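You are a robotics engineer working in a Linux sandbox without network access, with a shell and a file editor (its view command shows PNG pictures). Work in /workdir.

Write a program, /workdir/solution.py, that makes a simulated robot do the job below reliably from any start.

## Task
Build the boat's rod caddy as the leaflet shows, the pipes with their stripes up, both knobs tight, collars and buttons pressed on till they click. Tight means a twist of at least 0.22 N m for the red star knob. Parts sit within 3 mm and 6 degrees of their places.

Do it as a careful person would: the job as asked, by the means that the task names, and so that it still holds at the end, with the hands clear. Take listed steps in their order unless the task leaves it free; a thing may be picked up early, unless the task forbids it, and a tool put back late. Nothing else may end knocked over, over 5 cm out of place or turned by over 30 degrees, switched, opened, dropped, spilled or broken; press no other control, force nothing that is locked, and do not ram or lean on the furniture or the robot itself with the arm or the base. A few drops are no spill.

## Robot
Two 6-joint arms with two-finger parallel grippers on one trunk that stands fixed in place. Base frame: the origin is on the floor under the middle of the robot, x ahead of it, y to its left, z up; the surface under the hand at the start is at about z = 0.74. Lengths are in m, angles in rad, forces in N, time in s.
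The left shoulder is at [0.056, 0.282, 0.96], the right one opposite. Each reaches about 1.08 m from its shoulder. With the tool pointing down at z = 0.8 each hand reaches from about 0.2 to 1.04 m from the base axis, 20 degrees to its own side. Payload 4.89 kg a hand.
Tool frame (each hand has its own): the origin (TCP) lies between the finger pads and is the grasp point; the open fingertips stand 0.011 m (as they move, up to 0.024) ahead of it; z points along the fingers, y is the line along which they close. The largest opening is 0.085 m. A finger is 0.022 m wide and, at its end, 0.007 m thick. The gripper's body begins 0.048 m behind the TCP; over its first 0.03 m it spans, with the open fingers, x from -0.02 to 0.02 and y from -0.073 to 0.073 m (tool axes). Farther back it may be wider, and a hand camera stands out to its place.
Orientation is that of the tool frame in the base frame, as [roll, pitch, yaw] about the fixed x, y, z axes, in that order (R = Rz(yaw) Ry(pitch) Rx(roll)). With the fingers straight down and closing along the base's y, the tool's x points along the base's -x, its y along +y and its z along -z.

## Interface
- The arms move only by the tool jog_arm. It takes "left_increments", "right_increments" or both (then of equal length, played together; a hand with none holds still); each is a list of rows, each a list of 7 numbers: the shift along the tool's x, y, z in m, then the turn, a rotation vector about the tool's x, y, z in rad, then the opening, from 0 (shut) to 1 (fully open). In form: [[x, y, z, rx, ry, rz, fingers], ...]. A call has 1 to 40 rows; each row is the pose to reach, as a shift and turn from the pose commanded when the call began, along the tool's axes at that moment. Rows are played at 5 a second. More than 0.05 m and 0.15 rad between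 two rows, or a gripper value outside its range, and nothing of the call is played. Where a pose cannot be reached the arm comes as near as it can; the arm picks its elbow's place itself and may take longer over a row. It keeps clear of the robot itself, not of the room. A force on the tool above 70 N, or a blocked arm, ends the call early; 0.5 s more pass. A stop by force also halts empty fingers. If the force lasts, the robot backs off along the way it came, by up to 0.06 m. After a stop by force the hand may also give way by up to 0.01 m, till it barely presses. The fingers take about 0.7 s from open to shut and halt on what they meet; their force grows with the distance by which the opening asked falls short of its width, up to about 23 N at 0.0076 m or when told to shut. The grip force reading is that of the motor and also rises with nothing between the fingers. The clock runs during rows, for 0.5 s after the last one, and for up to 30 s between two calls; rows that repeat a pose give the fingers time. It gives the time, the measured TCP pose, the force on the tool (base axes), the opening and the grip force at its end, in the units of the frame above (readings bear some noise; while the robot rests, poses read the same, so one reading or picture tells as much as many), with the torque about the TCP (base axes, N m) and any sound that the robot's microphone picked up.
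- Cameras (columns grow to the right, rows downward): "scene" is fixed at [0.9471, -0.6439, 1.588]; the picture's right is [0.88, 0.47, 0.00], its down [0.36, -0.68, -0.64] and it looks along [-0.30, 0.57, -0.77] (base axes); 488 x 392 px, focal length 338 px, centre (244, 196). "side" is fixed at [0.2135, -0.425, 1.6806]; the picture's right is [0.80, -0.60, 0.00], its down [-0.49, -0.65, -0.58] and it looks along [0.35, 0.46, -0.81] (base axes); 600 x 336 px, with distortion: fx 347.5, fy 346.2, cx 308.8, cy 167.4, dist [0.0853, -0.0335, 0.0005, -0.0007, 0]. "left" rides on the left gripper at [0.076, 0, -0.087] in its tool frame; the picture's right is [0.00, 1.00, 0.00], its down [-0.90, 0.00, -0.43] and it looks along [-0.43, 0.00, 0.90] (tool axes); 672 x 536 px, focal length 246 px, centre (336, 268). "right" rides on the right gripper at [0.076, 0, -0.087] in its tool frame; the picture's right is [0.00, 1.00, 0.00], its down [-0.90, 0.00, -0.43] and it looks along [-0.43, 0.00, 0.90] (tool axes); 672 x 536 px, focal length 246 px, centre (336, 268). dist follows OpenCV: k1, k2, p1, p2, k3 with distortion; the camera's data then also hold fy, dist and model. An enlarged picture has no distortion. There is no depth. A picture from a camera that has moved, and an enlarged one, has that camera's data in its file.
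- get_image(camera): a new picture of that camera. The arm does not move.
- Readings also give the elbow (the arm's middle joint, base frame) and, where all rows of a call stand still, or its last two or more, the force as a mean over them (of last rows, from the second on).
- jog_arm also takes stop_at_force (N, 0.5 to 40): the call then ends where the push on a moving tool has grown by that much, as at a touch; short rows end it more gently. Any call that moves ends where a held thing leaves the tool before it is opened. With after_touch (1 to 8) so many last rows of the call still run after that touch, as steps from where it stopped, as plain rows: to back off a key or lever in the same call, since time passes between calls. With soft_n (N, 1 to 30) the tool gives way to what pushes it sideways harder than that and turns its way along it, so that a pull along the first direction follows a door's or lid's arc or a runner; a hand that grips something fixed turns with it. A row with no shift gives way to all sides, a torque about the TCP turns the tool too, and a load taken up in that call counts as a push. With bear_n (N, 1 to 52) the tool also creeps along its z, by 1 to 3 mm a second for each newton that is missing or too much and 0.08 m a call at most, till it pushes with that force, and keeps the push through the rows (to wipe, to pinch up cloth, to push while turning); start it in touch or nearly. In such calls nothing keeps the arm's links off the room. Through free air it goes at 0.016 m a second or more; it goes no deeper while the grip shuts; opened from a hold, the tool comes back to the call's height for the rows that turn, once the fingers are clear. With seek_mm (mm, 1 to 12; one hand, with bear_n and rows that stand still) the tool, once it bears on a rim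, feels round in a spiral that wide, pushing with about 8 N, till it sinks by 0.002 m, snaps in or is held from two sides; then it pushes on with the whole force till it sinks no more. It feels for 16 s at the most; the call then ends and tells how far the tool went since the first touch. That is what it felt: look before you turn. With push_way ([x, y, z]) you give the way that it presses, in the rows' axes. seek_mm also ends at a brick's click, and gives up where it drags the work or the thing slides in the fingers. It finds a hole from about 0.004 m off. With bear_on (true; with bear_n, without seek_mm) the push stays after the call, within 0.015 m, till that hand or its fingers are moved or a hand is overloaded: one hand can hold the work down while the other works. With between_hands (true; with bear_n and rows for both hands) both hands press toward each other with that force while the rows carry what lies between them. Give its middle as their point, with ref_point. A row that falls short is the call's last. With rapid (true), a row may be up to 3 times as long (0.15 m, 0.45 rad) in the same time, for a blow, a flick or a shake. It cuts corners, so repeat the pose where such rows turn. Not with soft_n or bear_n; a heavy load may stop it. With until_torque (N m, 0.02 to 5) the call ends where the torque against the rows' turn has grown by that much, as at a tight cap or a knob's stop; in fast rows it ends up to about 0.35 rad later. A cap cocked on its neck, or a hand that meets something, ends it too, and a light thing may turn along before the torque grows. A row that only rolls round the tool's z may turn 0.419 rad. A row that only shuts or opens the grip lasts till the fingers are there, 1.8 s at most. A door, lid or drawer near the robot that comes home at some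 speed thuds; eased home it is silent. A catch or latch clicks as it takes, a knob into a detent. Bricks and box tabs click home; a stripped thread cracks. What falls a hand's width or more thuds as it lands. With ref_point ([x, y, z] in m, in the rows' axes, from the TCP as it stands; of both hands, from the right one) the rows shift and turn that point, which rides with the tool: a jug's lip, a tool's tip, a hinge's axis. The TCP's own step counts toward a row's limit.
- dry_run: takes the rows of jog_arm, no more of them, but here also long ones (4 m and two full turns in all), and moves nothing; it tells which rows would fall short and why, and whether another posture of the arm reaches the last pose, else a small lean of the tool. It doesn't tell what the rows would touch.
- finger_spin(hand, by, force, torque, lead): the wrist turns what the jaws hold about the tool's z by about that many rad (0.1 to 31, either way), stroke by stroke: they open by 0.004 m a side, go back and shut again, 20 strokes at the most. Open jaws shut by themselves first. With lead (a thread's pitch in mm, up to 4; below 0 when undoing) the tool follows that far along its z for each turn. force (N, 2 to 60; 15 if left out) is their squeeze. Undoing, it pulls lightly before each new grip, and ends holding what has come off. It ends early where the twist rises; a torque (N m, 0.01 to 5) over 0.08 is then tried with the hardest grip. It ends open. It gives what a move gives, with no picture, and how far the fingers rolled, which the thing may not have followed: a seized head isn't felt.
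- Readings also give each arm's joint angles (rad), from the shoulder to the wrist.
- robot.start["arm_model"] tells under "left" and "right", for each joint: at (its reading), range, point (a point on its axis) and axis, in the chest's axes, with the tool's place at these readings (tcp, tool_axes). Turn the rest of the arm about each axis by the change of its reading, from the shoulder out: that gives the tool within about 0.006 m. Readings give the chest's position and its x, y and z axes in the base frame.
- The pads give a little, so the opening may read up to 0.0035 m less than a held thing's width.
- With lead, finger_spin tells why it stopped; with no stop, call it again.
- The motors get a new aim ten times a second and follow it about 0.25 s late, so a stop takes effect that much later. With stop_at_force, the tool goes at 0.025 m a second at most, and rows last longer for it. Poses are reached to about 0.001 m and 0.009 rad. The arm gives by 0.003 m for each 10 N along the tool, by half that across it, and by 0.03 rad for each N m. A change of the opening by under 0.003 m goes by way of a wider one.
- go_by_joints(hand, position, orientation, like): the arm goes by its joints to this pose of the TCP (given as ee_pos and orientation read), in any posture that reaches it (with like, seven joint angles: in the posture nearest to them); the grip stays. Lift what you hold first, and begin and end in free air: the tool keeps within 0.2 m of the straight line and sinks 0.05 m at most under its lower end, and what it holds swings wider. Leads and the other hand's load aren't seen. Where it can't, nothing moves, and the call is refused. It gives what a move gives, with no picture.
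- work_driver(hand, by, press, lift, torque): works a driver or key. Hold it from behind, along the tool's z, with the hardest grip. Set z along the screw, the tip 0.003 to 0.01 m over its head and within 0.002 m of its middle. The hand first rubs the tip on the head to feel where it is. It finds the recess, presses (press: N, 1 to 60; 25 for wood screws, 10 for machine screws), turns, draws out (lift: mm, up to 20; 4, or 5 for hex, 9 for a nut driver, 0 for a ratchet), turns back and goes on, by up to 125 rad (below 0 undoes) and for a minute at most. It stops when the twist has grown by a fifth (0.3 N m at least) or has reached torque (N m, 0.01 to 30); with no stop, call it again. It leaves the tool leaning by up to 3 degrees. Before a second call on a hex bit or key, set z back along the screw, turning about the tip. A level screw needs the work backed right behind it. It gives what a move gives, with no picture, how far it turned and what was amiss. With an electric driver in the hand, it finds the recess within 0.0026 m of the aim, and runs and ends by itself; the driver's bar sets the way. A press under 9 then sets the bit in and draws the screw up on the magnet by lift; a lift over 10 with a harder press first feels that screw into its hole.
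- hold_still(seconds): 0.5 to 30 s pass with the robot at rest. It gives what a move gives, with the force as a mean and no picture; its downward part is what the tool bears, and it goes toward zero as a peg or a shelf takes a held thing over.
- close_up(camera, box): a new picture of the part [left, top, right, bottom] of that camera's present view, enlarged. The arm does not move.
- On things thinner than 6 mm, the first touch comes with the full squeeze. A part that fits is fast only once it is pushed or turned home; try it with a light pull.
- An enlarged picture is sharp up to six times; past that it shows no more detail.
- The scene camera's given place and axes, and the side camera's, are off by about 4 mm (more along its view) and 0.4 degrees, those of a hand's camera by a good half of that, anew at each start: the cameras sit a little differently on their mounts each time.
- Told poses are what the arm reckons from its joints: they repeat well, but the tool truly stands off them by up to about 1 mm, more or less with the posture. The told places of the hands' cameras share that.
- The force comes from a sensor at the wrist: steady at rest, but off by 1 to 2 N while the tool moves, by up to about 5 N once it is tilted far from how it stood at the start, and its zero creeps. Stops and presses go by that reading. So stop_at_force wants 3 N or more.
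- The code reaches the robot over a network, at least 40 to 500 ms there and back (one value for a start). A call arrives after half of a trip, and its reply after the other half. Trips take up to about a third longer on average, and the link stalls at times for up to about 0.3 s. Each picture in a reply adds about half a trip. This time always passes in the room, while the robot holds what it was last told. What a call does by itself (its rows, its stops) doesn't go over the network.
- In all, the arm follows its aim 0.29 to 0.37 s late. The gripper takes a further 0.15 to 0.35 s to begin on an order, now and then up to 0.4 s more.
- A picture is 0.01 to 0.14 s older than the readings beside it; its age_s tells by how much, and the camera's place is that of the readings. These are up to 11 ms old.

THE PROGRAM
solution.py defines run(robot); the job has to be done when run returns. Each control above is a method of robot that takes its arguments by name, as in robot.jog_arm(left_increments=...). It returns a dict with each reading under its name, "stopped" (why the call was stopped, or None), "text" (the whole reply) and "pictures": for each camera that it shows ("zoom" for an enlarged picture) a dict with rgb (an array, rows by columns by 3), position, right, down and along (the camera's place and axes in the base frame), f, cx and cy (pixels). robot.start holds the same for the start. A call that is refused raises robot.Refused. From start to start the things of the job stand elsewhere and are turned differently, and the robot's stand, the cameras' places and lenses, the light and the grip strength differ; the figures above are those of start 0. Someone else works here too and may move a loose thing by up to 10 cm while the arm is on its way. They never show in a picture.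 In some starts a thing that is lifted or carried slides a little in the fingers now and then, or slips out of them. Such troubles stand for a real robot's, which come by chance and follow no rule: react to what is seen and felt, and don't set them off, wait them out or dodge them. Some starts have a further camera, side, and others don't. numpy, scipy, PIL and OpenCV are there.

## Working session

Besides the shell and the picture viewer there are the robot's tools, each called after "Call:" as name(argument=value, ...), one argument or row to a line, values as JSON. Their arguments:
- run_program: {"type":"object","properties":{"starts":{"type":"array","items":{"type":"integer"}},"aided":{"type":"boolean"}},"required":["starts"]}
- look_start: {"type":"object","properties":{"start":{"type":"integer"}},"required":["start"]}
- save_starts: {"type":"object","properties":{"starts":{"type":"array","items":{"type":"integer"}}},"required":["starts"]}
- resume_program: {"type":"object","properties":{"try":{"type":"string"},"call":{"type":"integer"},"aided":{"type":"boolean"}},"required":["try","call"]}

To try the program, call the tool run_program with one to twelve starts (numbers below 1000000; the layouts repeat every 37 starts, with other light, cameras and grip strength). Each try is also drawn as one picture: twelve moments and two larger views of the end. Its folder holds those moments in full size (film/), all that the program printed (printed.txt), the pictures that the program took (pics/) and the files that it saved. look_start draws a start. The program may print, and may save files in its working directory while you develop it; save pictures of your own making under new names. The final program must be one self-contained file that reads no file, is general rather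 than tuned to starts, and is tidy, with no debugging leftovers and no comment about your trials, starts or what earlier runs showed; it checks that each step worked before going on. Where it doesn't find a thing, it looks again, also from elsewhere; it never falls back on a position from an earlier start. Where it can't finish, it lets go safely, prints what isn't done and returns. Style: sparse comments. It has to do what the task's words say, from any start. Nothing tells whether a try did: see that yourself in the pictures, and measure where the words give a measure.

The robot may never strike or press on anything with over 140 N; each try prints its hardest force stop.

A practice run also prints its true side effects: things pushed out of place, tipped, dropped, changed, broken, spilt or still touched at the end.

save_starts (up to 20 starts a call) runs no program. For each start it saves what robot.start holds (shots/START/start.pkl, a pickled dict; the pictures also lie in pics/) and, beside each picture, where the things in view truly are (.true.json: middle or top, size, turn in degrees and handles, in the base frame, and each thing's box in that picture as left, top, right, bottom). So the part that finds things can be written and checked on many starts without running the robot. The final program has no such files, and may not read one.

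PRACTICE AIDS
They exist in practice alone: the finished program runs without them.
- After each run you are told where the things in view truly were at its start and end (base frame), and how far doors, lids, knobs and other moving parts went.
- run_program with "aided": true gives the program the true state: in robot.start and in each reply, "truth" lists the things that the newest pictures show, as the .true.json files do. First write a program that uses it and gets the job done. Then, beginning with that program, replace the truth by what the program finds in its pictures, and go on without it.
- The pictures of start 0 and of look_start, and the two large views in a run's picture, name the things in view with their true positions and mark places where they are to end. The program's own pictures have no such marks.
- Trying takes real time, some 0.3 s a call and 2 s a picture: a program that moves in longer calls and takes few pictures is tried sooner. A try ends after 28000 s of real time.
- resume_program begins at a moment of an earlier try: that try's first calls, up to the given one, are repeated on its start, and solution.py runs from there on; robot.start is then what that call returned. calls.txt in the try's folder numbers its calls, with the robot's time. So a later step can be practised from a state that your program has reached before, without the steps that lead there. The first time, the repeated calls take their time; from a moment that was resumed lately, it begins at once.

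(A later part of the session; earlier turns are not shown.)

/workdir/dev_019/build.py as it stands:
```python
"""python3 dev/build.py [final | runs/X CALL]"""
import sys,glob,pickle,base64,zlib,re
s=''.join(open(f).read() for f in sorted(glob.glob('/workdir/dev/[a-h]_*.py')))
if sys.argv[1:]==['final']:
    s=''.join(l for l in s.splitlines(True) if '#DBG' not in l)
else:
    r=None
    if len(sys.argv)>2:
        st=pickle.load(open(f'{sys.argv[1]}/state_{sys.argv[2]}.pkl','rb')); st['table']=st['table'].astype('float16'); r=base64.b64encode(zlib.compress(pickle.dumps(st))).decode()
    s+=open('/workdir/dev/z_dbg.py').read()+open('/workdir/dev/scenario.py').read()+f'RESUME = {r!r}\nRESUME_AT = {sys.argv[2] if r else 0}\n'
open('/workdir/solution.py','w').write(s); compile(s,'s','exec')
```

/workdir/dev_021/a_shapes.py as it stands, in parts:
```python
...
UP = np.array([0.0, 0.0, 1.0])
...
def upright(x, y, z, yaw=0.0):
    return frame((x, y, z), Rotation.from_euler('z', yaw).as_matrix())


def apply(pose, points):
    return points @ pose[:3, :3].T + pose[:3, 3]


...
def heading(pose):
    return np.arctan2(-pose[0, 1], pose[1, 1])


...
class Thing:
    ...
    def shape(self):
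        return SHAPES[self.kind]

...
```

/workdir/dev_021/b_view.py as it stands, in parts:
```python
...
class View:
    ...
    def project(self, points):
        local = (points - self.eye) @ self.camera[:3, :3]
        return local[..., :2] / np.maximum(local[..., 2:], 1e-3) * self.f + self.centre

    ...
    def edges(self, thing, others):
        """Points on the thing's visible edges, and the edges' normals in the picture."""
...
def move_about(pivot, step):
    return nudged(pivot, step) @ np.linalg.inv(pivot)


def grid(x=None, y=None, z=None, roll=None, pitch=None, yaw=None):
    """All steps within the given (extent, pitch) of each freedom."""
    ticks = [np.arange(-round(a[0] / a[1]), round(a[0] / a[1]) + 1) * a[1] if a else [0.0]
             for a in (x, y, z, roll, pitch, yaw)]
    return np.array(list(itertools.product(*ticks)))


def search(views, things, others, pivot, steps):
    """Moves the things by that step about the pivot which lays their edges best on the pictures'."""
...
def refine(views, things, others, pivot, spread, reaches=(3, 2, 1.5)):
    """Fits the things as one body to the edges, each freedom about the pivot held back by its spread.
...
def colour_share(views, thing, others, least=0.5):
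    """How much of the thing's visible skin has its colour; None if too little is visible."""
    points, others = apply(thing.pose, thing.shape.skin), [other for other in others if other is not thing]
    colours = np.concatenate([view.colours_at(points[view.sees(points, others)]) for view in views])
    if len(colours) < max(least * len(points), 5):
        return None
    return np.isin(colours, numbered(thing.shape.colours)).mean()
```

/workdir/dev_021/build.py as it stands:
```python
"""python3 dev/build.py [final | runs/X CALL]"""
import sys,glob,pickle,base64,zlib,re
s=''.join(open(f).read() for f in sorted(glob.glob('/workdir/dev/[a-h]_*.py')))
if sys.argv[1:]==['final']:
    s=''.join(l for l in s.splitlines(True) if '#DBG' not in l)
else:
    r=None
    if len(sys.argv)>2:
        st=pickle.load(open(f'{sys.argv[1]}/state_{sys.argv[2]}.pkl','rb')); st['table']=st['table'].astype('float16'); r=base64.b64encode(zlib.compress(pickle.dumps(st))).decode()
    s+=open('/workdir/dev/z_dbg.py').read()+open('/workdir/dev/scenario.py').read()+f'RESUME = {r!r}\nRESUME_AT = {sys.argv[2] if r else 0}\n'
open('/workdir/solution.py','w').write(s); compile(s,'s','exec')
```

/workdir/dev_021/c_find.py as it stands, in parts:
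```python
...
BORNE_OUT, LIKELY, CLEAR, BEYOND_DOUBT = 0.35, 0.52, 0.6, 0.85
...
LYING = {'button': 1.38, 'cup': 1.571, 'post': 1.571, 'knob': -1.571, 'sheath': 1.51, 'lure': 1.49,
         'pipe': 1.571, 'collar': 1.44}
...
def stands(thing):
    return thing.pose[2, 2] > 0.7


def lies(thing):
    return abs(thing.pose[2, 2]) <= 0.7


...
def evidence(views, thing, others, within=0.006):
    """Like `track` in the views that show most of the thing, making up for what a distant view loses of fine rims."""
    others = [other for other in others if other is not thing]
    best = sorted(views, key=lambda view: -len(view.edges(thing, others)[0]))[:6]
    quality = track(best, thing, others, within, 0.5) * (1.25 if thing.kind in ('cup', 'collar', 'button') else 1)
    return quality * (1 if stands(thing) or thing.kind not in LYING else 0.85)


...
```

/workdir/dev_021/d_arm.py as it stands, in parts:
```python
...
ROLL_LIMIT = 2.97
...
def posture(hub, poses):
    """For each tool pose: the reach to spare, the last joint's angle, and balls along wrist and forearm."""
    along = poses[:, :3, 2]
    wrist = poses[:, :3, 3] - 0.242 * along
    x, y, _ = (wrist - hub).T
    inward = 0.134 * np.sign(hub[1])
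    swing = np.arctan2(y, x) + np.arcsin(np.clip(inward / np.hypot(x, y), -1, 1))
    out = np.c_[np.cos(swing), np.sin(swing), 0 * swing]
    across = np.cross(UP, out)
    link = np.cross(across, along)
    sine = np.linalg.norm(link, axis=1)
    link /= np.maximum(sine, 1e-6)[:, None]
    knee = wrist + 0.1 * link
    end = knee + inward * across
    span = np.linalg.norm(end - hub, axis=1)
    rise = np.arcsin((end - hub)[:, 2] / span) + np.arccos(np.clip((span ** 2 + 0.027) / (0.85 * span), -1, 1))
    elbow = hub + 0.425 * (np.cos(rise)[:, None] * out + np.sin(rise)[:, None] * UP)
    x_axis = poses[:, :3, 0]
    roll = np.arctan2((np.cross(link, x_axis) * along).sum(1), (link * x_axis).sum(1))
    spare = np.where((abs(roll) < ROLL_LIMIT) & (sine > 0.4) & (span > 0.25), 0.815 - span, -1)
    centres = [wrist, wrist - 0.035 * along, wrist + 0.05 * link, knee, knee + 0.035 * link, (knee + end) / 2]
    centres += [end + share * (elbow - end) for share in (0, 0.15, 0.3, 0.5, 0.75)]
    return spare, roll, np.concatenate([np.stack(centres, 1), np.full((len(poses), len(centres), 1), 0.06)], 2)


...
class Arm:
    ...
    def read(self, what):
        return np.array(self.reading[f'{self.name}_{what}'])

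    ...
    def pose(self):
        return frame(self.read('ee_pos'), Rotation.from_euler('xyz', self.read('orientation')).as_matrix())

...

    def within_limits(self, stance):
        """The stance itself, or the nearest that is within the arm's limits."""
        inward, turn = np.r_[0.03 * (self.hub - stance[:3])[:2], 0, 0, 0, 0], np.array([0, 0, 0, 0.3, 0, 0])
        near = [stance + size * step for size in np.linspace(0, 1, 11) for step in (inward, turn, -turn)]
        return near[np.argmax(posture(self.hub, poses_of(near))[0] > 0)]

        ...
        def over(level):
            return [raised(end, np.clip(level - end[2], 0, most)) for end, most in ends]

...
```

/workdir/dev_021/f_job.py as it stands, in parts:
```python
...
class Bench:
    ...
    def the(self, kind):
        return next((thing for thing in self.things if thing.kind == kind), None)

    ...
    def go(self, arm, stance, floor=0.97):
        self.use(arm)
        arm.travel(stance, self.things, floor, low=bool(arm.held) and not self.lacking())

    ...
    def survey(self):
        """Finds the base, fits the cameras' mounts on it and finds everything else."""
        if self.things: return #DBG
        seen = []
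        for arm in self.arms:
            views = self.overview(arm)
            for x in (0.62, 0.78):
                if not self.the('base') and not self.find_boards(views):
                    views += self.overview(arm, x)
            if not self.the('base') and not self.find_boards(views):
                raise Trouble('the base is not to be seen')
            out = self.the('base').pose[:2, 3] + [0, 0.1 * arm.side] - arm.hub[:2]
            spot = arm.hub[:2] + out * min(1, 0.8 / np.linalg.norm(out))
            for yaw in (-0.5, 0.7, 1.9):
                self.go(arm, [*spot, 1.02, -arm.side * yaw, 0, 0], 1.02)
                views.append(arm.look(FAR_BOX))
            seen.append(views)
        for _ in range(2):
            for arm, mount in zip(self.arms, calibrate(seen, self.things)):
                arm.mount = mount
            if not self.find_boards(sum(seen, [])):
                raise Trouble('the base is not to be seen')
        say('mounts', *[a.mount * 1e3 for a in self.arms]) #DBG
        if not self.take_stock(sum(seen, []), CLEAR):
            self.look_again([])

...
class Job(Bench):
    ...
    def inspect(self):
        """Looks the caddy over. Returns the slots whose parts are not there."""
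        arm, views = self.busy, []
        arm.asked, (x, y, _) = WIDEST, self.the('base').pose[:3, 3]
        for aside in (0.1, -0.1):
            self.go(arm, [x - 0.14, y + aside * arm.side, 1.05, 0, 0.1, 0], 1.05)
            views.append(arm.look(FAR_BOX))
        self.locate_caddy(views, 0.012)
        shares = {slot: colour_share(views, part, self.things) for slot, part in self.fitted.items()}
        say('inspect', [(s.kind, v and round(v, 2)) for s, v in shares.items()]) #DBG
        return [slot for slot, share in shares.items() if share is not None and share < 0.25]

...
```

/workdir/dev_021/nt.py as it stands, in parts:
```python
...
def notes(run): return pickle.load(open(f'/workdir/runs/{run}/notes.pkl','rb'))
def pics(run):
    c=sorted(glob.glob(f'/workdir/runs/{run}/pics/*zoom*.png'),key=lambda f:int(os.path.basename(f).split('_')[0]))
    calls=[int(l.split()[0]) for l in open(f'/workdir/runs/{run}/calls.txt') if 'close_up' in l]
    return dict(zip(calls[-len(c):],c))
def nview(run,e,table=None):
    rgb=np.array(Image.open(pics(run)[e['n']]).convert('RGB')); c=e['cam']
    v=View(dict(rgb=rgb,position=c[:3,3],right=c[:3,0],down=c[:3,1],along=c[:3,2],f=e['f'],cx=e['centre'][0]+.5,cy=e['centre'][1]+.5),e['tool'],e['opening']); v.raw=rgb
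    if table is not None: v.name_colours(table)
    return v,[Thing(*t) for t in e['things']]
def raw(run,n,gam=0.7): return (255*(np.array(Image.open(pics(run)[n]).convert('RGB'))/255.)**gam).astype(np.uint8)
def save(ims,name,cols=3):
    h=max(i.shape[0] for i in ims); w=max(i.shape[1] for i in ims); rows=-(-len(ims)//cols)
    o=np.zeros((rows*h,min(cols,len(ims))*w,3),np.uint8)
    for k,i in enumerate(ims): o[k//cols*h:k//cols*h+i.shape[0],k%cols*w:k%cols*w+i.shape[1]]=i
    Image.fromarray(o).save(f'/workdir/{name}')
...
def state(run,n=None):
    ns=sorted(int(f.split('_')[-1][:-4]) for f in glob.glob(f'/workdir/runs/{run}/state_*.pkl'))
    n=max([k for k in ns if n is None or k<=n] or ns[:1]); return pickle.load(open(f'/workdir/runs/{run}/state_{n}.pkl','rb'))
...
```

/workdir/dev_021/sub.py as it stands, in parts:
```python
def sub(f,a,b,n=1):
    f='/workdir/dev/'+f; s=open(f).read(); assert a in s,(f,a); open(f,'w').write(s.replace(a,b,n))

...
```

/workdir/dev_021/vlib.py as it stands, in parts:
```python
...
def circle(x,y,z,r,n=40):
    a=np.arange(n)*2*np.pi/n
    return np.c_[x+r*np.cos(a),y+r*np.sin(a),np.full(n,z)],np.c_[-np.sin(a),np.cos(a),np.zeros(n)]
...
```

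```bash
cd /workdir; cat dev/sub.py; cat > /tmp/p.py <<'E'
exec(open('/workdir/dev/sub.py').read())
sub(d,"""    spare = np.where((abs(roll) < ROLL_LIMIT) & (sine > 0.4) & (span > 0.25), 0.815 - span, -1)
""","""    off_forearm = (along * across).sum(1) * np.sign(inward) < 0.83
    spare = np.where((abs(roll) < ROLL_LIMIT) & (sine > 0.4) & off_forearm & (span > 0.25), 0.815 - span, -1)
""")
sub(c,"""    return quality * (1 if stands(thing) or thing.kind not in LYING else 0.85)
""","""    if stands(thing) or thing.kind not in LYING:
        return quality
    # A part on its head has few edges to be checked by, so it gives way to any other clear finding.
    return min(0.85 * quality, 1 if lies(thing) else CLEAR + 0.01)
""")
sub(f,"""            out = self.the('base').pose[:2, 3] + [0, 0.1 * arm.side] - arm.hub[:2]
            spot = arm.hub[:2] + out * min(1, 0.8 / np.linalg.norm(out))
""","""            spot = arm.towards(self.the('base').pose[:2, 3] + [0, 0.1 * arm.side])
""")
sub(f,"""            self.go(arm, [x - 0.14, y + aside * arm.side, 1.05, 0, 0.1, 0], 1.05)
""","""            self.go(arm, [*arm.towards([x - 0.14, y + aside * arm.side]), 1.05, 0, 0.1, 0], 1.05)
""")
sub(f,"""        shares = {slot: colour_share(views, part, self.things) for slot, part in self.fitted.items()}
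""","""        shares = {slot: colour_share(views, part, self.things) for slot, part in self.fitted.items()
                  if slot.kind != 'pipe'}
""")
sub(f,'''        """Looks the caddy over. Returns the slots whose parts are not there."""''','''        """Looks the caddy over. Returns the slots whose parts are not there; a collar vouches for its pipe."""''')
sub(d,'''    def within_limits(self, stance):
''','''    def towards(self, spot):
        """The spot, or the place on the way to it that is still in easy reach."""
        out = spot - self.hub[:2]
        return self.hub[:2] + out * min(1, 0.8 / np.linalg.norm(out))

    def within_limits(self, stance):
''')
E
python3 /tmp/p.py; echo 'def scenario(job): pass' > dev/scenario.py; python3 dev/build.py; awk -F'[# ]' '$2>=44 && $2<=110' runs/021_start49/log.txt | cut -c1-200 | head -50; awk '$1>=44 && $1<=58' runs/021_start49/trace.txt | cut -c1-230
```

```text
def sub(f,a,b,n=1):
    f='/workdir/dev/'+f; s=open(f).read(); assert a in s,(f,a); open(f,'w').write(s.replace(a,b,n))

def cut(f,x,y,new):
    s=open('/workdir/dev/'+f).read(); i=s.index(x); j=s.index(y,i); open('/workdir/dev/'+f,'w').write(s[:i]+new+s[j:])
a,b,c,d,e,f='a_shapes.py','b_view.py','c_find.py','d_arm.py','e_plan.py','f_job.py'
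#50    pressed 795.1 [-5.1  1.4 21.8] False
#56    pressed 795.6 [-5.3  3.4 22.4] False
#58    caddy q=1.0 d=[ 0.01 -0.02 -0.53  0.    0.   -0.03]
#58    seated q=0.13 d=[ 0.54 -0.05  7.08]
#58    RESULT False False
#58 TROUBLE the button is not home
#67    caddy q=1.0 d=[ 0.14  0.34 -0.51  0.    0.   -0.31]
#67 gone button [0.67 0.13 0.77]
#67    best_of 7 [('button', np.float64(0.82), [0.644, 0.166, 0.74], np.float64(0.3))] next [0.69 0.55]
#67 lacking {}
#67 checkpoint t 167.0
#67 relocate button 0.3 0.3 [0.65 0.17] [ 0.74 -0.11] left 8.0786
#71    support button 0.3 [17.5   2.61  0.38]
#71    above q=1.0 d=[   0.74   -2.05    0.54 -148.77  -66.47   44.15]
#74    gripped 0.0188 41.7 [ 0.04  0.44  0.1   0.27  0.36 -2.03]
#78       stage 0.35
#78       stage 0.3
#78       stage 0.2667
#78    held q=0 d=[ 0.  0.  0.  0. -0. -0.]
#80    lowered 4.4 [0.4 0.1 0.7] [-0.03  0.06  0.02] True False
#82 checkpoint t 211.0
#82 relocate button 0.3 1.0 [ 0.74 -0.11] [ 0.74 -0.11] right 2.8668
#87    support button 0.2 [34.   8.   0.2]
#87    above q=0.97 d=[-0.37 -0.04  1.4  20.78 80.33 -5.3 ]
#90    gripped 0.0196 42.0 [-0.52  0.25  0.2  -4.06 -1.74 -0.46]
#94       stage 0.5424
#94       stage 0.55
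#94       stage 0.8154
#94    held q=0.82 d=[  5.53   0.21   2.38   2.21 136.55   0.17]
#96    lowered 7.8 [ 0.   1.4 -3.8] [0.4  0.01 0.02] True False
#98 checkpoint t 251.9
#98 == button -62.5 right cost 1.31 [ 0.74 -0.11  0.77  0.26 -0.    0.  ] [-0. -0.  0.]
#102    support button 1.0 [24.  -3.5 -1. ]
#102    above q=0.94 d=[-6.69 -1.11  0.    0.    0.    0.  ]
#105    gripped 0.0196 41.5 [-0.19 -0.06  0.04  1.59 -0.   -0.79]
#109    caddy q=1.0 d=[ 0.03 -0.03  0.45  0.    0.   -1.05]
#109       stage 0.9167
#109    held q=0.92 d=[ 0.56 -0.85 -0.02  0.    0.   -0.  ]
#110    settled [-0.14  0.11 -0.08  1.59 -3.    0.  ]
44 t118.9 jog_arm l  n2 [-0.   0.   0.   0.   0.  -0.  28.6] -> [677.  129.  800.1] F[1.5, 0.8, 0.6] M[-0.14, 0.15, 0.03] w0.0284 g0.0 
45 t120.5 jog_arm l  n4 [  6.8    0.18 -32.52   0.     0.    -0.    28.6 ] -> [677.1 128.6 833.8] F[1.4, -0.3, 0.9] M[0.02, 0.13, -0.02] w0.0288 g0.0 
46 t122.9 jog_arm l  n6 [-1.4  -0.21 -7.27  0.01 -0.21 -0.01  4.  ] -> [680.2 127.7 840. ] F[0.6, 0.1, 0.2] M[-0.03, 0.07, 0.0] w0.0032 g0.1 
47 t124.7 jog_arm l {'stop_at_force': 6} n5 [-0.  0. 15.  0.  0. -0.  4.] -> [680.1 127.6 825.2] F[0.3, 0.2, 0.7] M[-0.02, 0.04, 0.0] w0.0032 g0.0 
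48 t126.0 jog_arm l  n2 [ 0.26 -0.05 13.58 -0.   -0.    0.    4.  ] -> [679.2 127.9 811.8] F[0.5, -0.3, 0.3] M[0.04, 0.08, 0.01] w0.0032 g0.1 
49 t127.1 jog_arm l  n2 [-0.65 -0.13  0.17 -0.   -0.    0.    4.  ] -> [680.2 127.6 811.8] F[0.6, 0.8, 0.6] M[-0.12, 0.07, 0.01] w0.0032 g0.1 
50 t135.5 jog_arm l {'stop_at_force': 40} n38 [-0.   0.  26.6  0.   0.   0.   4. ] -> [680.5 127.9 795.1] F[-5.1, 1.4, 21.8] M[0.15, 0.29, 0.01] w0.0032 g6.7 
51 t136.9 jog_arm l  n4 [  0.38  -0.07 -46.53   0.01   0.     0.     4.  ] -> [680.6 127.7 805.9] F[0.8, -0.2, 0.7] M[0.03, 0.11, -0.01] w0.0032 g0.1 stopped in row 4 (left hand): the held thing left the tool; the commanded pose i
52 t138.8 jog_arm l  n5 [  0.55  -0.28 -30.     0.     0.01   0.     4.  ] -> [680.2 127.8 835.5] F[-0.1, -0.2, 0.0] M[0.02, -0.01, 0.0] w0.0032 g0.0 
53 t140.4 jog_arm l {'stop_at_force': 6} n4 [ 0.    0.   10.27  0.    0.   -0.    4.  ] -> [679.5 127.9 825.7] F[0.3, 0.0, 1.1] M[-0.02, 0.05, -0.01] w0.0032 g0.0 
54 t141.6 jog_arm l  n2 [-0.35 -0.22 14.07  0.   -0.    0.    4.  ] -> [679.5 127.9 811.3] F[0.4, 0.0, 0.4] M[0.0, 0.05, 0.0] w0.0032 g0.1 
55 t142.8 jog_arm l  n2 [-0.35 -0.21 -0.33  0.   -0.    0.    4.  ] -> [680.7 127.6 811.5] F[0.8, 0.2, 0.5] M[-0.03, 0.11, -0.01] w0.0032 g0.0 
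56 t151.2 jog_arm l {'stop_at_force': 40} n38 [-0.   0.  26.6  0.   0.   0.   4. ] -> [680.5 127.5 795.6] F[-5.3, 3.4, 22.4] M[0.26, 0.16, 0.01] w0.0036 g0.1 
57 t152.9 jog_arm l  n4 [  0.81   0.18 -46.02   0.01  -0.     0.     4.  ] -> [679.9 127.7 831.3] F[0.8, -0.7, 0.4] M[0.09, 0.12, 0.0] w0.0032 g0.0 
58 tNone close_up l {'camera': 'left'} 
```

```bash
cd /workdir; awk -F'[# ]' '$2>=26 && $2<=44' runs/021_start49/log.txt | cut -c1-200 | head -30; awk '$1>=32 && $1<=44' runs/021_start49/trace.txt | cut -c1-230; cat > /tmp/v.py <<'E'
exec(open('/workdir/dev/nt.py').read())
run='021_start49'
ns=[n for n in sorted(pics(run)) if 28<=n<=61]; print(ns)
save([cv2.resize(raw(run,n),None,fx=.6,fy=.6,interpolation=cv2.INTER_AREA) for n in ns[-4:]],'m.png',2)
E
python3 /tmp/v.py
```

```text
#26    best_of 1 [('base', np.float64(1.0), [0.72, 0.191, 0.74], np.float64(1.0))] next []
#26    best_of 1 [('yoke', np.float64(1.0), [0.831, 0.215, 0.74], np.float64(1.0))] next []
#26    best_of 1 [('base', np.float64(1.0), [0.72, 0.191, 0.74], np.float64(1.0))] next []
#26    best_of 1 [('yoke', np.float64(1.0), [0.831, 0.215, 0.74], np.float64(1.0))] next []
#26 mounts [-1.14 -2.26  3.14 -0.53 -1.15  1.31] [ 2.55  2.83 -3.37  4.   -0.54  6.86]
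#26    best_of 16 [('leaflet', np.float64(0.81), [1.035, 0.106, 0.74], np.float64(0.5))] next [0.55 0.53]
#26    best_of 19 [('pipe', np.float64(0.98), [0.961, 0.48, 0.74], np.float64(1.0)), ('pipe', np.float64(0.92), [0.56, 0.491, 0.74], np.float64(1.0)), ('pipe', np.float64(0.8), [0.606, 0.261, 0.74], n
#26    best_of 10 [('sheath', np.float64(0.79), [0.561, -0.014, 0.74], np.float64(1.0))] next [0.79 0.26]
#26    best_of 2 [('lure', np.float64(0.75), [0.591, 0.166, 0.74], np.float64(1.0))] next [0.75]
#26    best_of 12 [('cup', np.float64(0.85), [0.882, -0.053, 0.74], np.float64(1.0)), ('cup', np.float64(0.82), [0.646, -0.084, 0.74], np.float64(1.0)), ('cup', np.float64(0.81), [0.894, -0.245, 0.74]
#26    best_of 12 [('collar', np.float64(1.01), [0.563, 0.368, 0.74], np.float64(1.0)), ('collar', np.float64(0.85), [0.663, 0.469, 0.74], np.float64(1.0)), ('collar', np.float64(0.84), [0.593, 0.607,
#26    best_of 2 [('post', np.float64(0.9), [0.906, 0.18, 0.74], np.float64(1.0)), ('post', np.float64(0.89), [0.642, -0.226, 0.74], np.float64(1.0))] next []
#26    best_of 9 [('knob', np.float64(0.86), [0.617, 0.065, 0.74], np.float64(1.0)), ('knob', np.float64(0.8), [0.809, -0.082, 0.74], np.float64(1.0))] next [0.2 0.2]
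#26    best_of 3 [('button', np.float64(0.93), [0.669, 0.561, 0.74], np.float64(1.0)), ('button', np.float64(0.91), [0.627, 0.34, 0.74], np.float64(1.0)), ('button', np.float64(0.89), [0.914, 0.368, 0
#26 lacking {}
#26 checkpoint t 51.7
#26 == button -62.5 left cost 1.26 [ 0.91  0.37  0.77  0.26 -0.    0.  ] [-0.26 -0.    0.  ]
#31    support button 1.0 [23.5 -7.5 -1. ]
#31    above q=0.93 d=[ 0.13 -0.32  0.    0.    0.    0.  ]
#34    gripped 0.02 41.7 [-0.18 -0.26  0.14  0.59 -0.   -3.79]
#38    caddy q=0.99 d=[ 0.08 -0.45 -0.61  0.    0.    0.45]
#38       stage 0.5098
#38       stage 0.5294
#38       stage 0.75
#38    held q=0.75 d=[   3.37   -0.3    -6.92   -1.67 -215.91    0.18]
#41    settled [-0.09  1.05 -0.16  3.87 -4.91 -0.83]
#42    lowered 3.9 [1.3 0.2 2.3] [-0.06  0.14  0.01] True False
#43    pressed 800.9 [ 1.6 -0.2  3.3] False
32 t92.9 jog_arm l  n2 [ 0.34 -0.73 -0.1   0.    0.   -0.01 32.6 ] -> [913.6 367.6 815.1] F[0.7, 0.2, 1.2] M[-0.02, 0.1, 0.0] w0.0324 g0.1 
33 t95.7 jog_arm l {'stop_at_force': 6} n10 [-0.   -0.   44.66  0.    0.   -0.   32.6 ] -> [914.  367.5 770. ] F[0.3, 0.1, 0.7] M[0.0, 0.04, 0.0] w0.0324 g0.1 
34 t97.5 jog_arm l  n2 [-0. -0.  0.  0.  0. -0.  0.] -> [914.1 367.6 770.2] F[0.0, -0.2, 0.4] M[0.02, -0.03, 0.0] w0.02 g41.7 
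35 t99.1 jog_arm l {'stop_at_force': 15} n4 [ -0.  -0. -13.   0.   0.  -0.   0.] -> [914.2 367.5 783.6] F[0.7, 0.0, -0.3] M[-0.01, 0.09, -0.01] w0.02 g42.7 
36 t103.9 jog_arm l  n19 [ 291.48 -168.56  -44.9    -0.      0.      0.53    0.  ] -> [676.5 128.8 827. ] F[0.1, -0.5, 0.8] M[0.07, 0.0, -0.01] w0.0196 g41.7 
37 t105.5 jog_arm l {'stop_at_force': 6} n4 [ 0.   0.  12.4 -0.  -0.  -0.   0. ] -> [676.9 128.8 815. ] F[0.4, -0.1, -0.1] M[0.0, 0.04, 0.0] w0.0196 g41.7 
38 tNone close_up l {'camera': 'left'} 
39 t107.6 jog_arm l  n3 [ 1.2  -0.48  1.93 -0.    0.22  0.    0.  ] -> [675.  128.4 813.2] F[0.7, 0.1, -0.2] M[-0.03, 0.07, 0.0] w0.0196 g41.9 
40 t108.8 jog_arm l  n2 [-0.55  0.41  0.01  0.01 -0.   -0.    0.  ] -> [676.1 128.1 813.2] F[1.5, -0.3, 1.3] M[-0.01, 0.14, -0.01] w0.0196 g41.7 
41 t110.0 jog_arm l  n2 [ 0.56  0.42  0.26 -0.01 -0.    0.01  0.  ] -> [675.6 129.6 812.9] F[1.2, 0.7, 0.9] M[-0.13, 0.1, 0.02] w0.0196 g41.7 
42 t113.5 jog_arm l {'stop_at_force': 11} n13 [-3.43 -0.03 15.63  0.    0.   -0.    0.  ] -> [676.7 129.1 801. ] F[1.3, 0.2, 2.3] M[-0.06, 0.14, 0.01] w0.0196 g41.6 stopped in row 13 (left hand): the force on the tool changed by a
43 t117.4 jog_arm l {'stop_at_force': 20} n17 [-2.48 -0.07 11.64  0.    0.   -0.    0.  ] -> [678.1 128.3 800.9] F[1.6, -0.2, 3.3] M[-0.05, 0.09, 0.0] w0.0196 g41.8 stopped in row 16 (left hand): the force on the tool changed by a
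44 t118.9 jog_arm l  n2 [-0.   0.   0.   0.   0.  -0.  28.6] -> [677.  129.  800.1] F[1.5, 0.8, 0.6] M[-0.14, 0.15, 0.03] w0.0284 g0.0 
[29, 31, 38, 58, 61]
```

View /workdir/m.png

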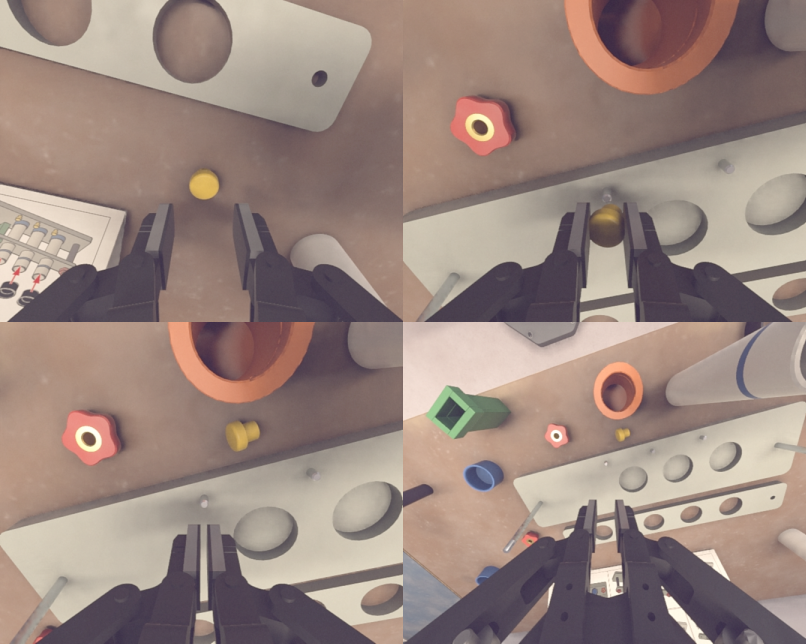

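```bash
cd /workdir; cat > /tmp/h.py <<'E'
import glob,re,numpy as np
n=0
for d in sorted(glob.glob('/workdir/runs/0[12][1689]_*')+glob.glob('/workdir/runs/020_*')):
    k=None; st=[]
    for l in open(d+'/log.txt'):
        if ' == ' in l: k=l.split()[2]
        if 'relocate' in l: k='R'+l.split()[2]
        if 'stage' in l: st.append(l.split()[-1][:4])
        if ' held q=' in l:
            n+=1
            q=float(re.search(r'q=([0-9.]+)',l)[1]); v=np.array([float(x) for x in re.search(r'd=\[([^\]]*)',l)[1].split()])
            if (q<.7 or abs(v[:3]).max()>2.5 or abs(v[3:]).max()>40) and k[0]!='R': print(d.split('/')[-1],l.split()[0],k,st,q,v.round(1))
            st=[]
print(n)
E
python3 /tmp/h.py
```

```text
Traceback (most recent call last):
  File "/tmp/h.py", line 5, in <module>
    for l in open(d+'/log.txt'):
             ~~~~^^^^^^^^^^^^^^
FileNotFoundError: [Errno 2] No such file or directory: '/workdir/runs/011_start0/log.txt'
```

```bash
cd /workdir; sed -i "s#glob.glob('/workdir/runs/0\[12\]\[1689\]_\*')#glob.glob('/workdir/runs/019_*')+glob.glob('/workdir/runs/021_*')#" /tmp/h.py; python3 /tmp/h.py
```

```text
019_start10 #402 pipe ['0.57', '0.61', '0.41'] 0.58 [ 0.1  1.  -0.7  0.   0.  -0. ]
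019_start11 #114 cup ['0.48', '0.49', '0.78'] 0.78 [ 0.8 -0.4 -3.3 12.4  7.6 -0. ]
019_start11 #189 post ['0.76'] 0.76 [ 2.8 -0.3 -1.4  0.   0.  -0. ]
019_start11 #398 pipe ['0.53', '0.55', '0.81'] 0.82 [-1.5 -0.6 -4.9  0.  -0.7  0. ]
019_start12 #235 post ['0.78'] 0.78 [ 2.9  0.6 -1.8  0.  -0.   0. ]
019_start12 #253 post ['0.77'] 0.77 [ 3.1 -0.1 -1.6  0.  -0.   0. ]
019_start13 #421 pipe ['0.67', '0.76', '0.73'] 0.68 [-1.2 -0.1  0.5 -0.   0.  -0. ]
019_start13 #450 pipe ['0.65', '0.70', '0.73'] 0.65 [ 0.3  0.3 -0.1 -0.   0.  -0. ]
019_start14 #179 post ['0.76'] 0.77 [ 2.8 -0.9 -1.6 -0.   0.  -0. ]
019_start14 #195 yoke ['0.10', '0.11', '0.93'] 0.93 [-1.6 -1.  -6.1  3.4 -6.7 -1.5]
019_start14 #360 lure ['0.44', '0.61', '0.82'] 0.83 [  0.4   0.9  -3.9   0.1 -15.6   0. ]
019_start14 #375 pipe ['0.54', '0.54', '0.81'] 0.82 [ 0.1  0.7 -6.7 -3.2  3.4 -0. ]
019_start14 #391 pipe ['0.67', '0.71', '0.52'] 0.67 [ 1.1 -1.5 -0.  -0.   0.   0. ]
019_start14 #405 pipe ['0.43', '0.42', '0.48'] 0.43 [ 1.1 -0.9 -0.4 -0.   0.   0. ]
019_start14 #411 pipe ['0.31', '0.30', '0.63'] 0.64 [  0.2  -0.1 -12.2   6.4 -13.2  -0.1]
019_start14 #428 collar ['0.80'] 0.8 [ 2.7 -1.  -0.4 -0.  -0.   0. ]
019_start16 #382 pipe ['0.71', '0.79', '0.84'] 0.85 [-1.8  0.4  2.7  1.6  2.1  0. ]
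019_start16 #412 pipe ['0.62', '0.67', '0.70'] 0.62 [ 0.1  0.2  0.2  0.  -0.  -0. ]
019_start4 #76 button ['0.48', '0.5', '0.69'] 0.7 [ 2.9 -0.8 -3.2 -9.8 32.7 -0.2]
019_start4 #451 collar ['0.68', '0.71', '0.71'] 0.68 [ 0.7 -0.6 -0.  -0.   0.  -0. ]
019_start6 #166 post ['0.66', '0.77'] 0.78 [ 3.9  0.6 -1.5 -7.9  8.9  0. ]
019_start6 #184 post ['0.75', '0.83', '0.83'] 0.75 [ 2.6  0.7 -0.4 -0.  -0.  -0. ]
019_start7 #410 pipe ['0.67', '0.66', '0.65'] 0.68 [ 0.5  0.1 -0.5 -0.  -0.  -0. ]
019_start8 #167 post ['0.75', '0.83', '0.84'] 0.75 [ 2.5  0.8 -1.  -0.   0.  -0. ]
019_start9 #168 post ['0.70', '0.80'] 0.81 [ 3.   1.3 -0.4 -7.6 12.3 -0. ]
020_start37 #56 button ['0.22', '0.25', '0.33'] 0.0 [ 0.  0. -0.  0.  0. -0.]
020_start37 #60 button ['0.19', '0.19', '0.26'] 0.0 [ 0.  0.  0. -0. -0. -0.]
020_start37 #103 button ['0.38', '0.38', '0.46'] 0.38 [-1.  -0.2  0.  -0.  -0.   0. ]
020_start37 #109 button ['0.30', '0.30', '0.5'] 0.5 [-3.100e+00 -1.000e-01 -9.000e-01 -9.000e-01 -2.049e+02  1.000e-01]
020_start39 #298 cup ['0.87'] 0.87 [ 2.5 -0.2 -0.3 -0.  -0.  -0. ]
020_start39 #315 post ['0.76'] 0.76 [ 2.6  0.3 -1.   0.  -0.   0. ]
020_start40 #115 button ['0.46', '0.5', '0.59'] 0.59 [  1.5   0.5  10.    1.2 -59.8  -0. ]
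020_start40 #121 button ['0.48', '0.48', '0.57'] 0.48 [-1.7 -0.5 -0.  -0.  -0.   0. ]
020_start40 #139 button ['0.44', '0.44', '0.77'] 0.78 [  0.5   0.3 -10.    1.5 -32.2  -0. ]
020_start40 #178 button ['0.38', '0.40', '0.75'] 0.75 [-1.300e+00  1.000e-01 -4.600e+00  5.000e-01 -1.746e+02 -0.000e+00]
020_start40 #184 button ['0.72', '0.75', '0.97'] 0.98 [ 8.800e+00 -0.000e+00 -7.800e+00  6.000e-01  2.206e+02  1.000e-01]
020_start40 #788 pipe ['0.42', '0.43', '0.65'] 0.65 [  0.9   0.2   4.5   6.6 -43.   -0.1]
020_start40 #794 pipe ['0.64', '0.65', '0.63'] 0.65 [-0.  -0.1 -0.2 -0.  -0.   0. ]
020_start54 #200 cup ['0.69', '0.58', '0.71'] 0.69 [ 2.5 -0.  -1.7 -0.  -0.   0. ]
020_start55 #63 button ['0.57', '0.57', '0.64'] 0.57 [ 1.2 -0.5  0.1 -0.  -0.  -0. ]
020_start56 #225 post ['0.69', '0.82'] 0.82 [ 3.2  1.8 -0.8 -8.6 11.4 -0. ]
020_start56 #242 post ['0.55', '0.52', '0.31'] 0.55 [-1.4  1.2 -0.2  0.  -0.  -0. ]
020_start56 #683 pipe ['0.69', '0.71', '0.27'] 0.69 [ 0.6  1.5  0.1  0.   0.  -0. ]
020_start56 #697 pipe ['0.57', '0.65', '0.40'] 0.57 [-1.7  1.3  0.   0.  -0.  -0. ]
020_start56 #748 collar ['0.68', '0.67', '0.67'] 0.69 [-1.5  0.5  0.  -0.  -0.   0. ]
021_start14 #80 button ['0.45', '0.47', '0.55'] 0.56 [-0.9 -0.2  3.1 -2.4 26.7 -0. ]
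021_start14 #151 post ['0.57', '0.54', '0.78'] 0.79 [  0.4   0.4  -2.6  -0.2 -15.5   0. ]
021_start14 #383 pipe ['0.65', '0.69', '0.50'] 0.65 [ 1.4 -0.9 -0.  -0.  -0.  -0. ]
021_start14 #399 pipe ['0.66', '0.71', '0.48'] 0.67 [ 2.4 -0.8 -0.3 -0.   0.   0. ]
021_start41 #55 button ['0.52', '0.56', '0.4'] 0.53 [ 0.8  0.6  0.2 -0.  -0.  -0. ]
021_start41 #61 button ['0.49', '0.45', '0.53'] 0.49 [ 0.5  0.   0.1 -0.   0.   0. ]
021_start41 #169 post ['0.76'] 0.76 [ 2.6  0.3 -1.7  0.   0.   0. ]
021_start41 #363 pipe ['0.45', '0.45', '0.74'] 0.75 [-1.4  0.3 -8.   0.6  6.   0. ]
021_start41 #393 pipe ['0.69', '0.68', '0.56'] 0.69 [ 0.4 -0.8  0.3 -0.  -0.  -0. ]
021_start43 #182 post ['0.80'] 0.81 [ 3.   1.6 -0.8  0.   0.   0. ]
021_start44 #467 pipe ['0.63', '0.65', '0.72'] 0.64 [-0.5 -0.1  0.6  0.   0.   0. ]
021_start44 #480 pipe ['0.67', '0.70', '0.69'] 0.68 [ 0.8 -0.8 -0.2  0.   0.  -0. ]
021_start44 #496 pipe ['0.65', '0.71', '0.70'] 0.66 [ 1.3 -0.6 -0.4 -0.   0.   0. ]
021_start45 #399 pipe ['0.65', '0.70', '0.71'] 0.66 [-1.3 -0.1  0.8  0.  -0.   0. ]
021_start46 #344 lure ['0.36', '0.38', '0.88'] 0.89 [ 0.1 -0.3 -6.2  0.2 -1.5  0. ]
021_start46 #388 pipe ['0.69', '0.7', '0.36'] 0.69 [-0.5  0.7 -0.6  0.   0.   0. ]
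021_start46 #440 collar ['0.69', '0.68', '0.70'] 0.69 [-0.4  1.2 -0.3 -0.  -0.  -0. ]
021_start49 #38 button ['0.50', '0.52', '0.75'] 0.75 [ 3.400e+00 -3.000e-01 -6.900e+00 -1.700e+00 -2.159e+02  2.000e-01]
021_start49 #425 pipe ['0.45', '0.47', '0.84'] 0.84 [ -1.    0.5 -12.3  -3.4   5.2  -0. ]
021_start49 #439 pipe ['0.58', '0.63', '0.57'] 0.58 [-1.1 -1.1  0.1  0.   0.   0. ]
021_start49 #455 pipe ['0.67', '0.68', '0.76'] 0.67 [ 1.2  0.2 -0.  -0.  -0.  -0. ]
021_start51 #146 post ['0.66', '0.77'] 0.78 [ 3.7  1.3 -1.2 -8.3 12.2 -0. ]
021_start51 #164 post ['0.66', '0.78'] 0.79 [ 4.4  0.  -1.2  9.5 21.1 -0. ]
021_start51 #327 sheath ['0.55', '0.57', '0.84'] 0.84 [  1.7   0.4  -4.6  -2.  -18.2   0.8]
021_start51 #380 pipe ['0.65', '0.66', '0.55'] 0.66 [-0.1 -0.8 -0.1  0.   0.   0. ]
021_start51 #396 pipe ['0.62', '0.64', '0.46'] 0.63 [-0.6 -1.2 -0.3  0.  -0.  -0. ]
021_start51 #447 collar ['0.68', '0.69', '0.49'] 0.68 [ 0.2 -1.4 -0.2  0.   0.  -0. ]
021_start52 #57 button ['0.94'] 0.94 [ 3.3  0.1 -0.1 -0.   0.   0. ]
594
```

```bash
cd /workdir; cat > /tmp/v.py <<'E'
exec(open('/workdir/dev/nt.py').read())
import time
ims=[]
for run,n in (('021_start49',38),('021_start41',55),('021_start14',80),('019_start4',76),('020_start37',56),('020_start40',178),('020_start40',115),('021_start45',None)):
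    es=[e for e in notes(run) if e['tag']=='held' and (n is None or e['n']==n)]; e=es[0]
    v,things=nview(run,e,state(run)['arms'][0][3]); part=things[e['held']]; before=part.pose.copy()
    mid=apply(before,UP*.0145); pivot=upright(*mid,heading(e['tool']))
    res=[]
    t=time.time()
    for p in np.arange(-1.5,1.51,.15):
        part.pose=move_about(pivot,np.r_[0,0,0,0,p,0])@before
        search([v],[part],things,pivot,grid((0.008,0.0005),z=(0.012,0.001)))
        piv=upright(*apply(part.pose,UP*.0145),heading(e['tool']))
        q=refine([v],[part],things,piv,(0.002,0.0006,0.001,0.01,0.05,0)); m=len(v.edges(part,things)[0])
        res.append((q,m,p,part.pose.copy(),colour_share([v],part,things,0)))
    res.sort(key=lambda r:-(r[0]-.4)*r[1])
    print(run,e['n'],round(time.time()-t,1),[(round(r[0],2),r[1],round(r[2],2),np.round((apply(r[3],UP*.0145)-mid)*1e3).tolist()) for r in res[:3]])
    part.pose=res[0][3]; im=raw(run,e['n']); c=v.project(mid[None])[0]; x,y=np.clip(c,60,np.array(im.shape[1::-1])-60).astype(int)
    im=cv2.resize(im[y-60:y+60,x-60:x+60],(300,300),interpolation=cv2.INTER_CUBIC)
    for px in v.project(v.edges(part,things)[0]): cv2.circle(im,tuple(((px-[x-60,y-60]+.5)*2.5).astype(int).tolist()),1,(0,255,0),-1)
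    ims.append(im)
save(ims,'m.png',4)
E
python3 /tmp/v.py
```

```text
021_start49 38 0.7 [(np.float64(0.81), 36, np.float64(-0.9), [-4.0, 1.0, 3.0]), (np.float64(0.75), 40, np.float64(-0.0), [0.0, -0.0, -0.0]), (np.float64(0.63), 49, np.float64(0.15), [5.0, -1.0, -4.0])]
021_start41 55 0.7 [(np.float64(0.6), 72, np.float64(1.35), [7.0, 0.0, -5.0]), (np.float64(0.65), 52, np.float64(-0.0), [-1.0, 0.0, 1.0]), (np.float64(0.57), 70, np.float64(1.5), [6.0, 0.0, -5.0])]
021_start14 80 0.8 [(np.float64(0.64), 74, np.float64(1.2), [3.0, 2.0, 13.0]), (np.float64(0.87), 28, np.float64(-0.75), [-7.0, -4.0, -10.0]), (np.float64(0.77), 35, np.float64(-1.2), [7.0, 4.0, 4.0])]
019_start4 76 0.9 [(np.float64(0.82), 51, np.float64(-0.15), [-1.0, 0.0, -0.0]), (np.float64(0.72), 53, np.float64(-0.0), [0.0, -0.0, -0.0]), (np.float64(0.68), 50, np.float64(-0.3), [-2.0, 1.0, -0.0])]
020_start37 56 0.7 [(np.float64(0.41), 79, np.float64(0.9), [1.0, 1.0, 12.0]), (np.float64(0.41), 33, np.float64(-0.15), [-8.0, -2.0, 2.0]), (np.float64(0.39), 33, np.float64(-1.05), [-4.0, -1.0, -4.0])]
020_start40 178 0.6 [(np.float64(0.86), 44, np.float64(0.15), [5.0, 0.0, -5.0]), (np.float64(0.77), 52, np.float64(0.45), [8.0, -0.0, -6.0]), (np.float64(0.72), 49, np.float64(0.3), [7.0, -0.0, -6.0])]
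020_start40 115 0.5 [(np.float64(0.72), 54, np.float64(-1.2), [-1.0, 1.0, -13.0]), (np.float64(0.7), 53, np.float64(-1.05), [-0.0, 1.0, -12.0]), (np.float64(0.67), 50, np.float64(-0.9), [0.0, 1.0, -12.0])]
021_start45 38 0.5 [(np.float64(0.94), 48, np.float64(-0.0), [0.0, 0.0, -1.0]), (np.float64(0.83), 55, np.float64(0.3), [5.0, 1.0, -4.0]), (np.float64(0.79), 53, np.float64(0.15), [3.0, 1.0, -3.0])]
```

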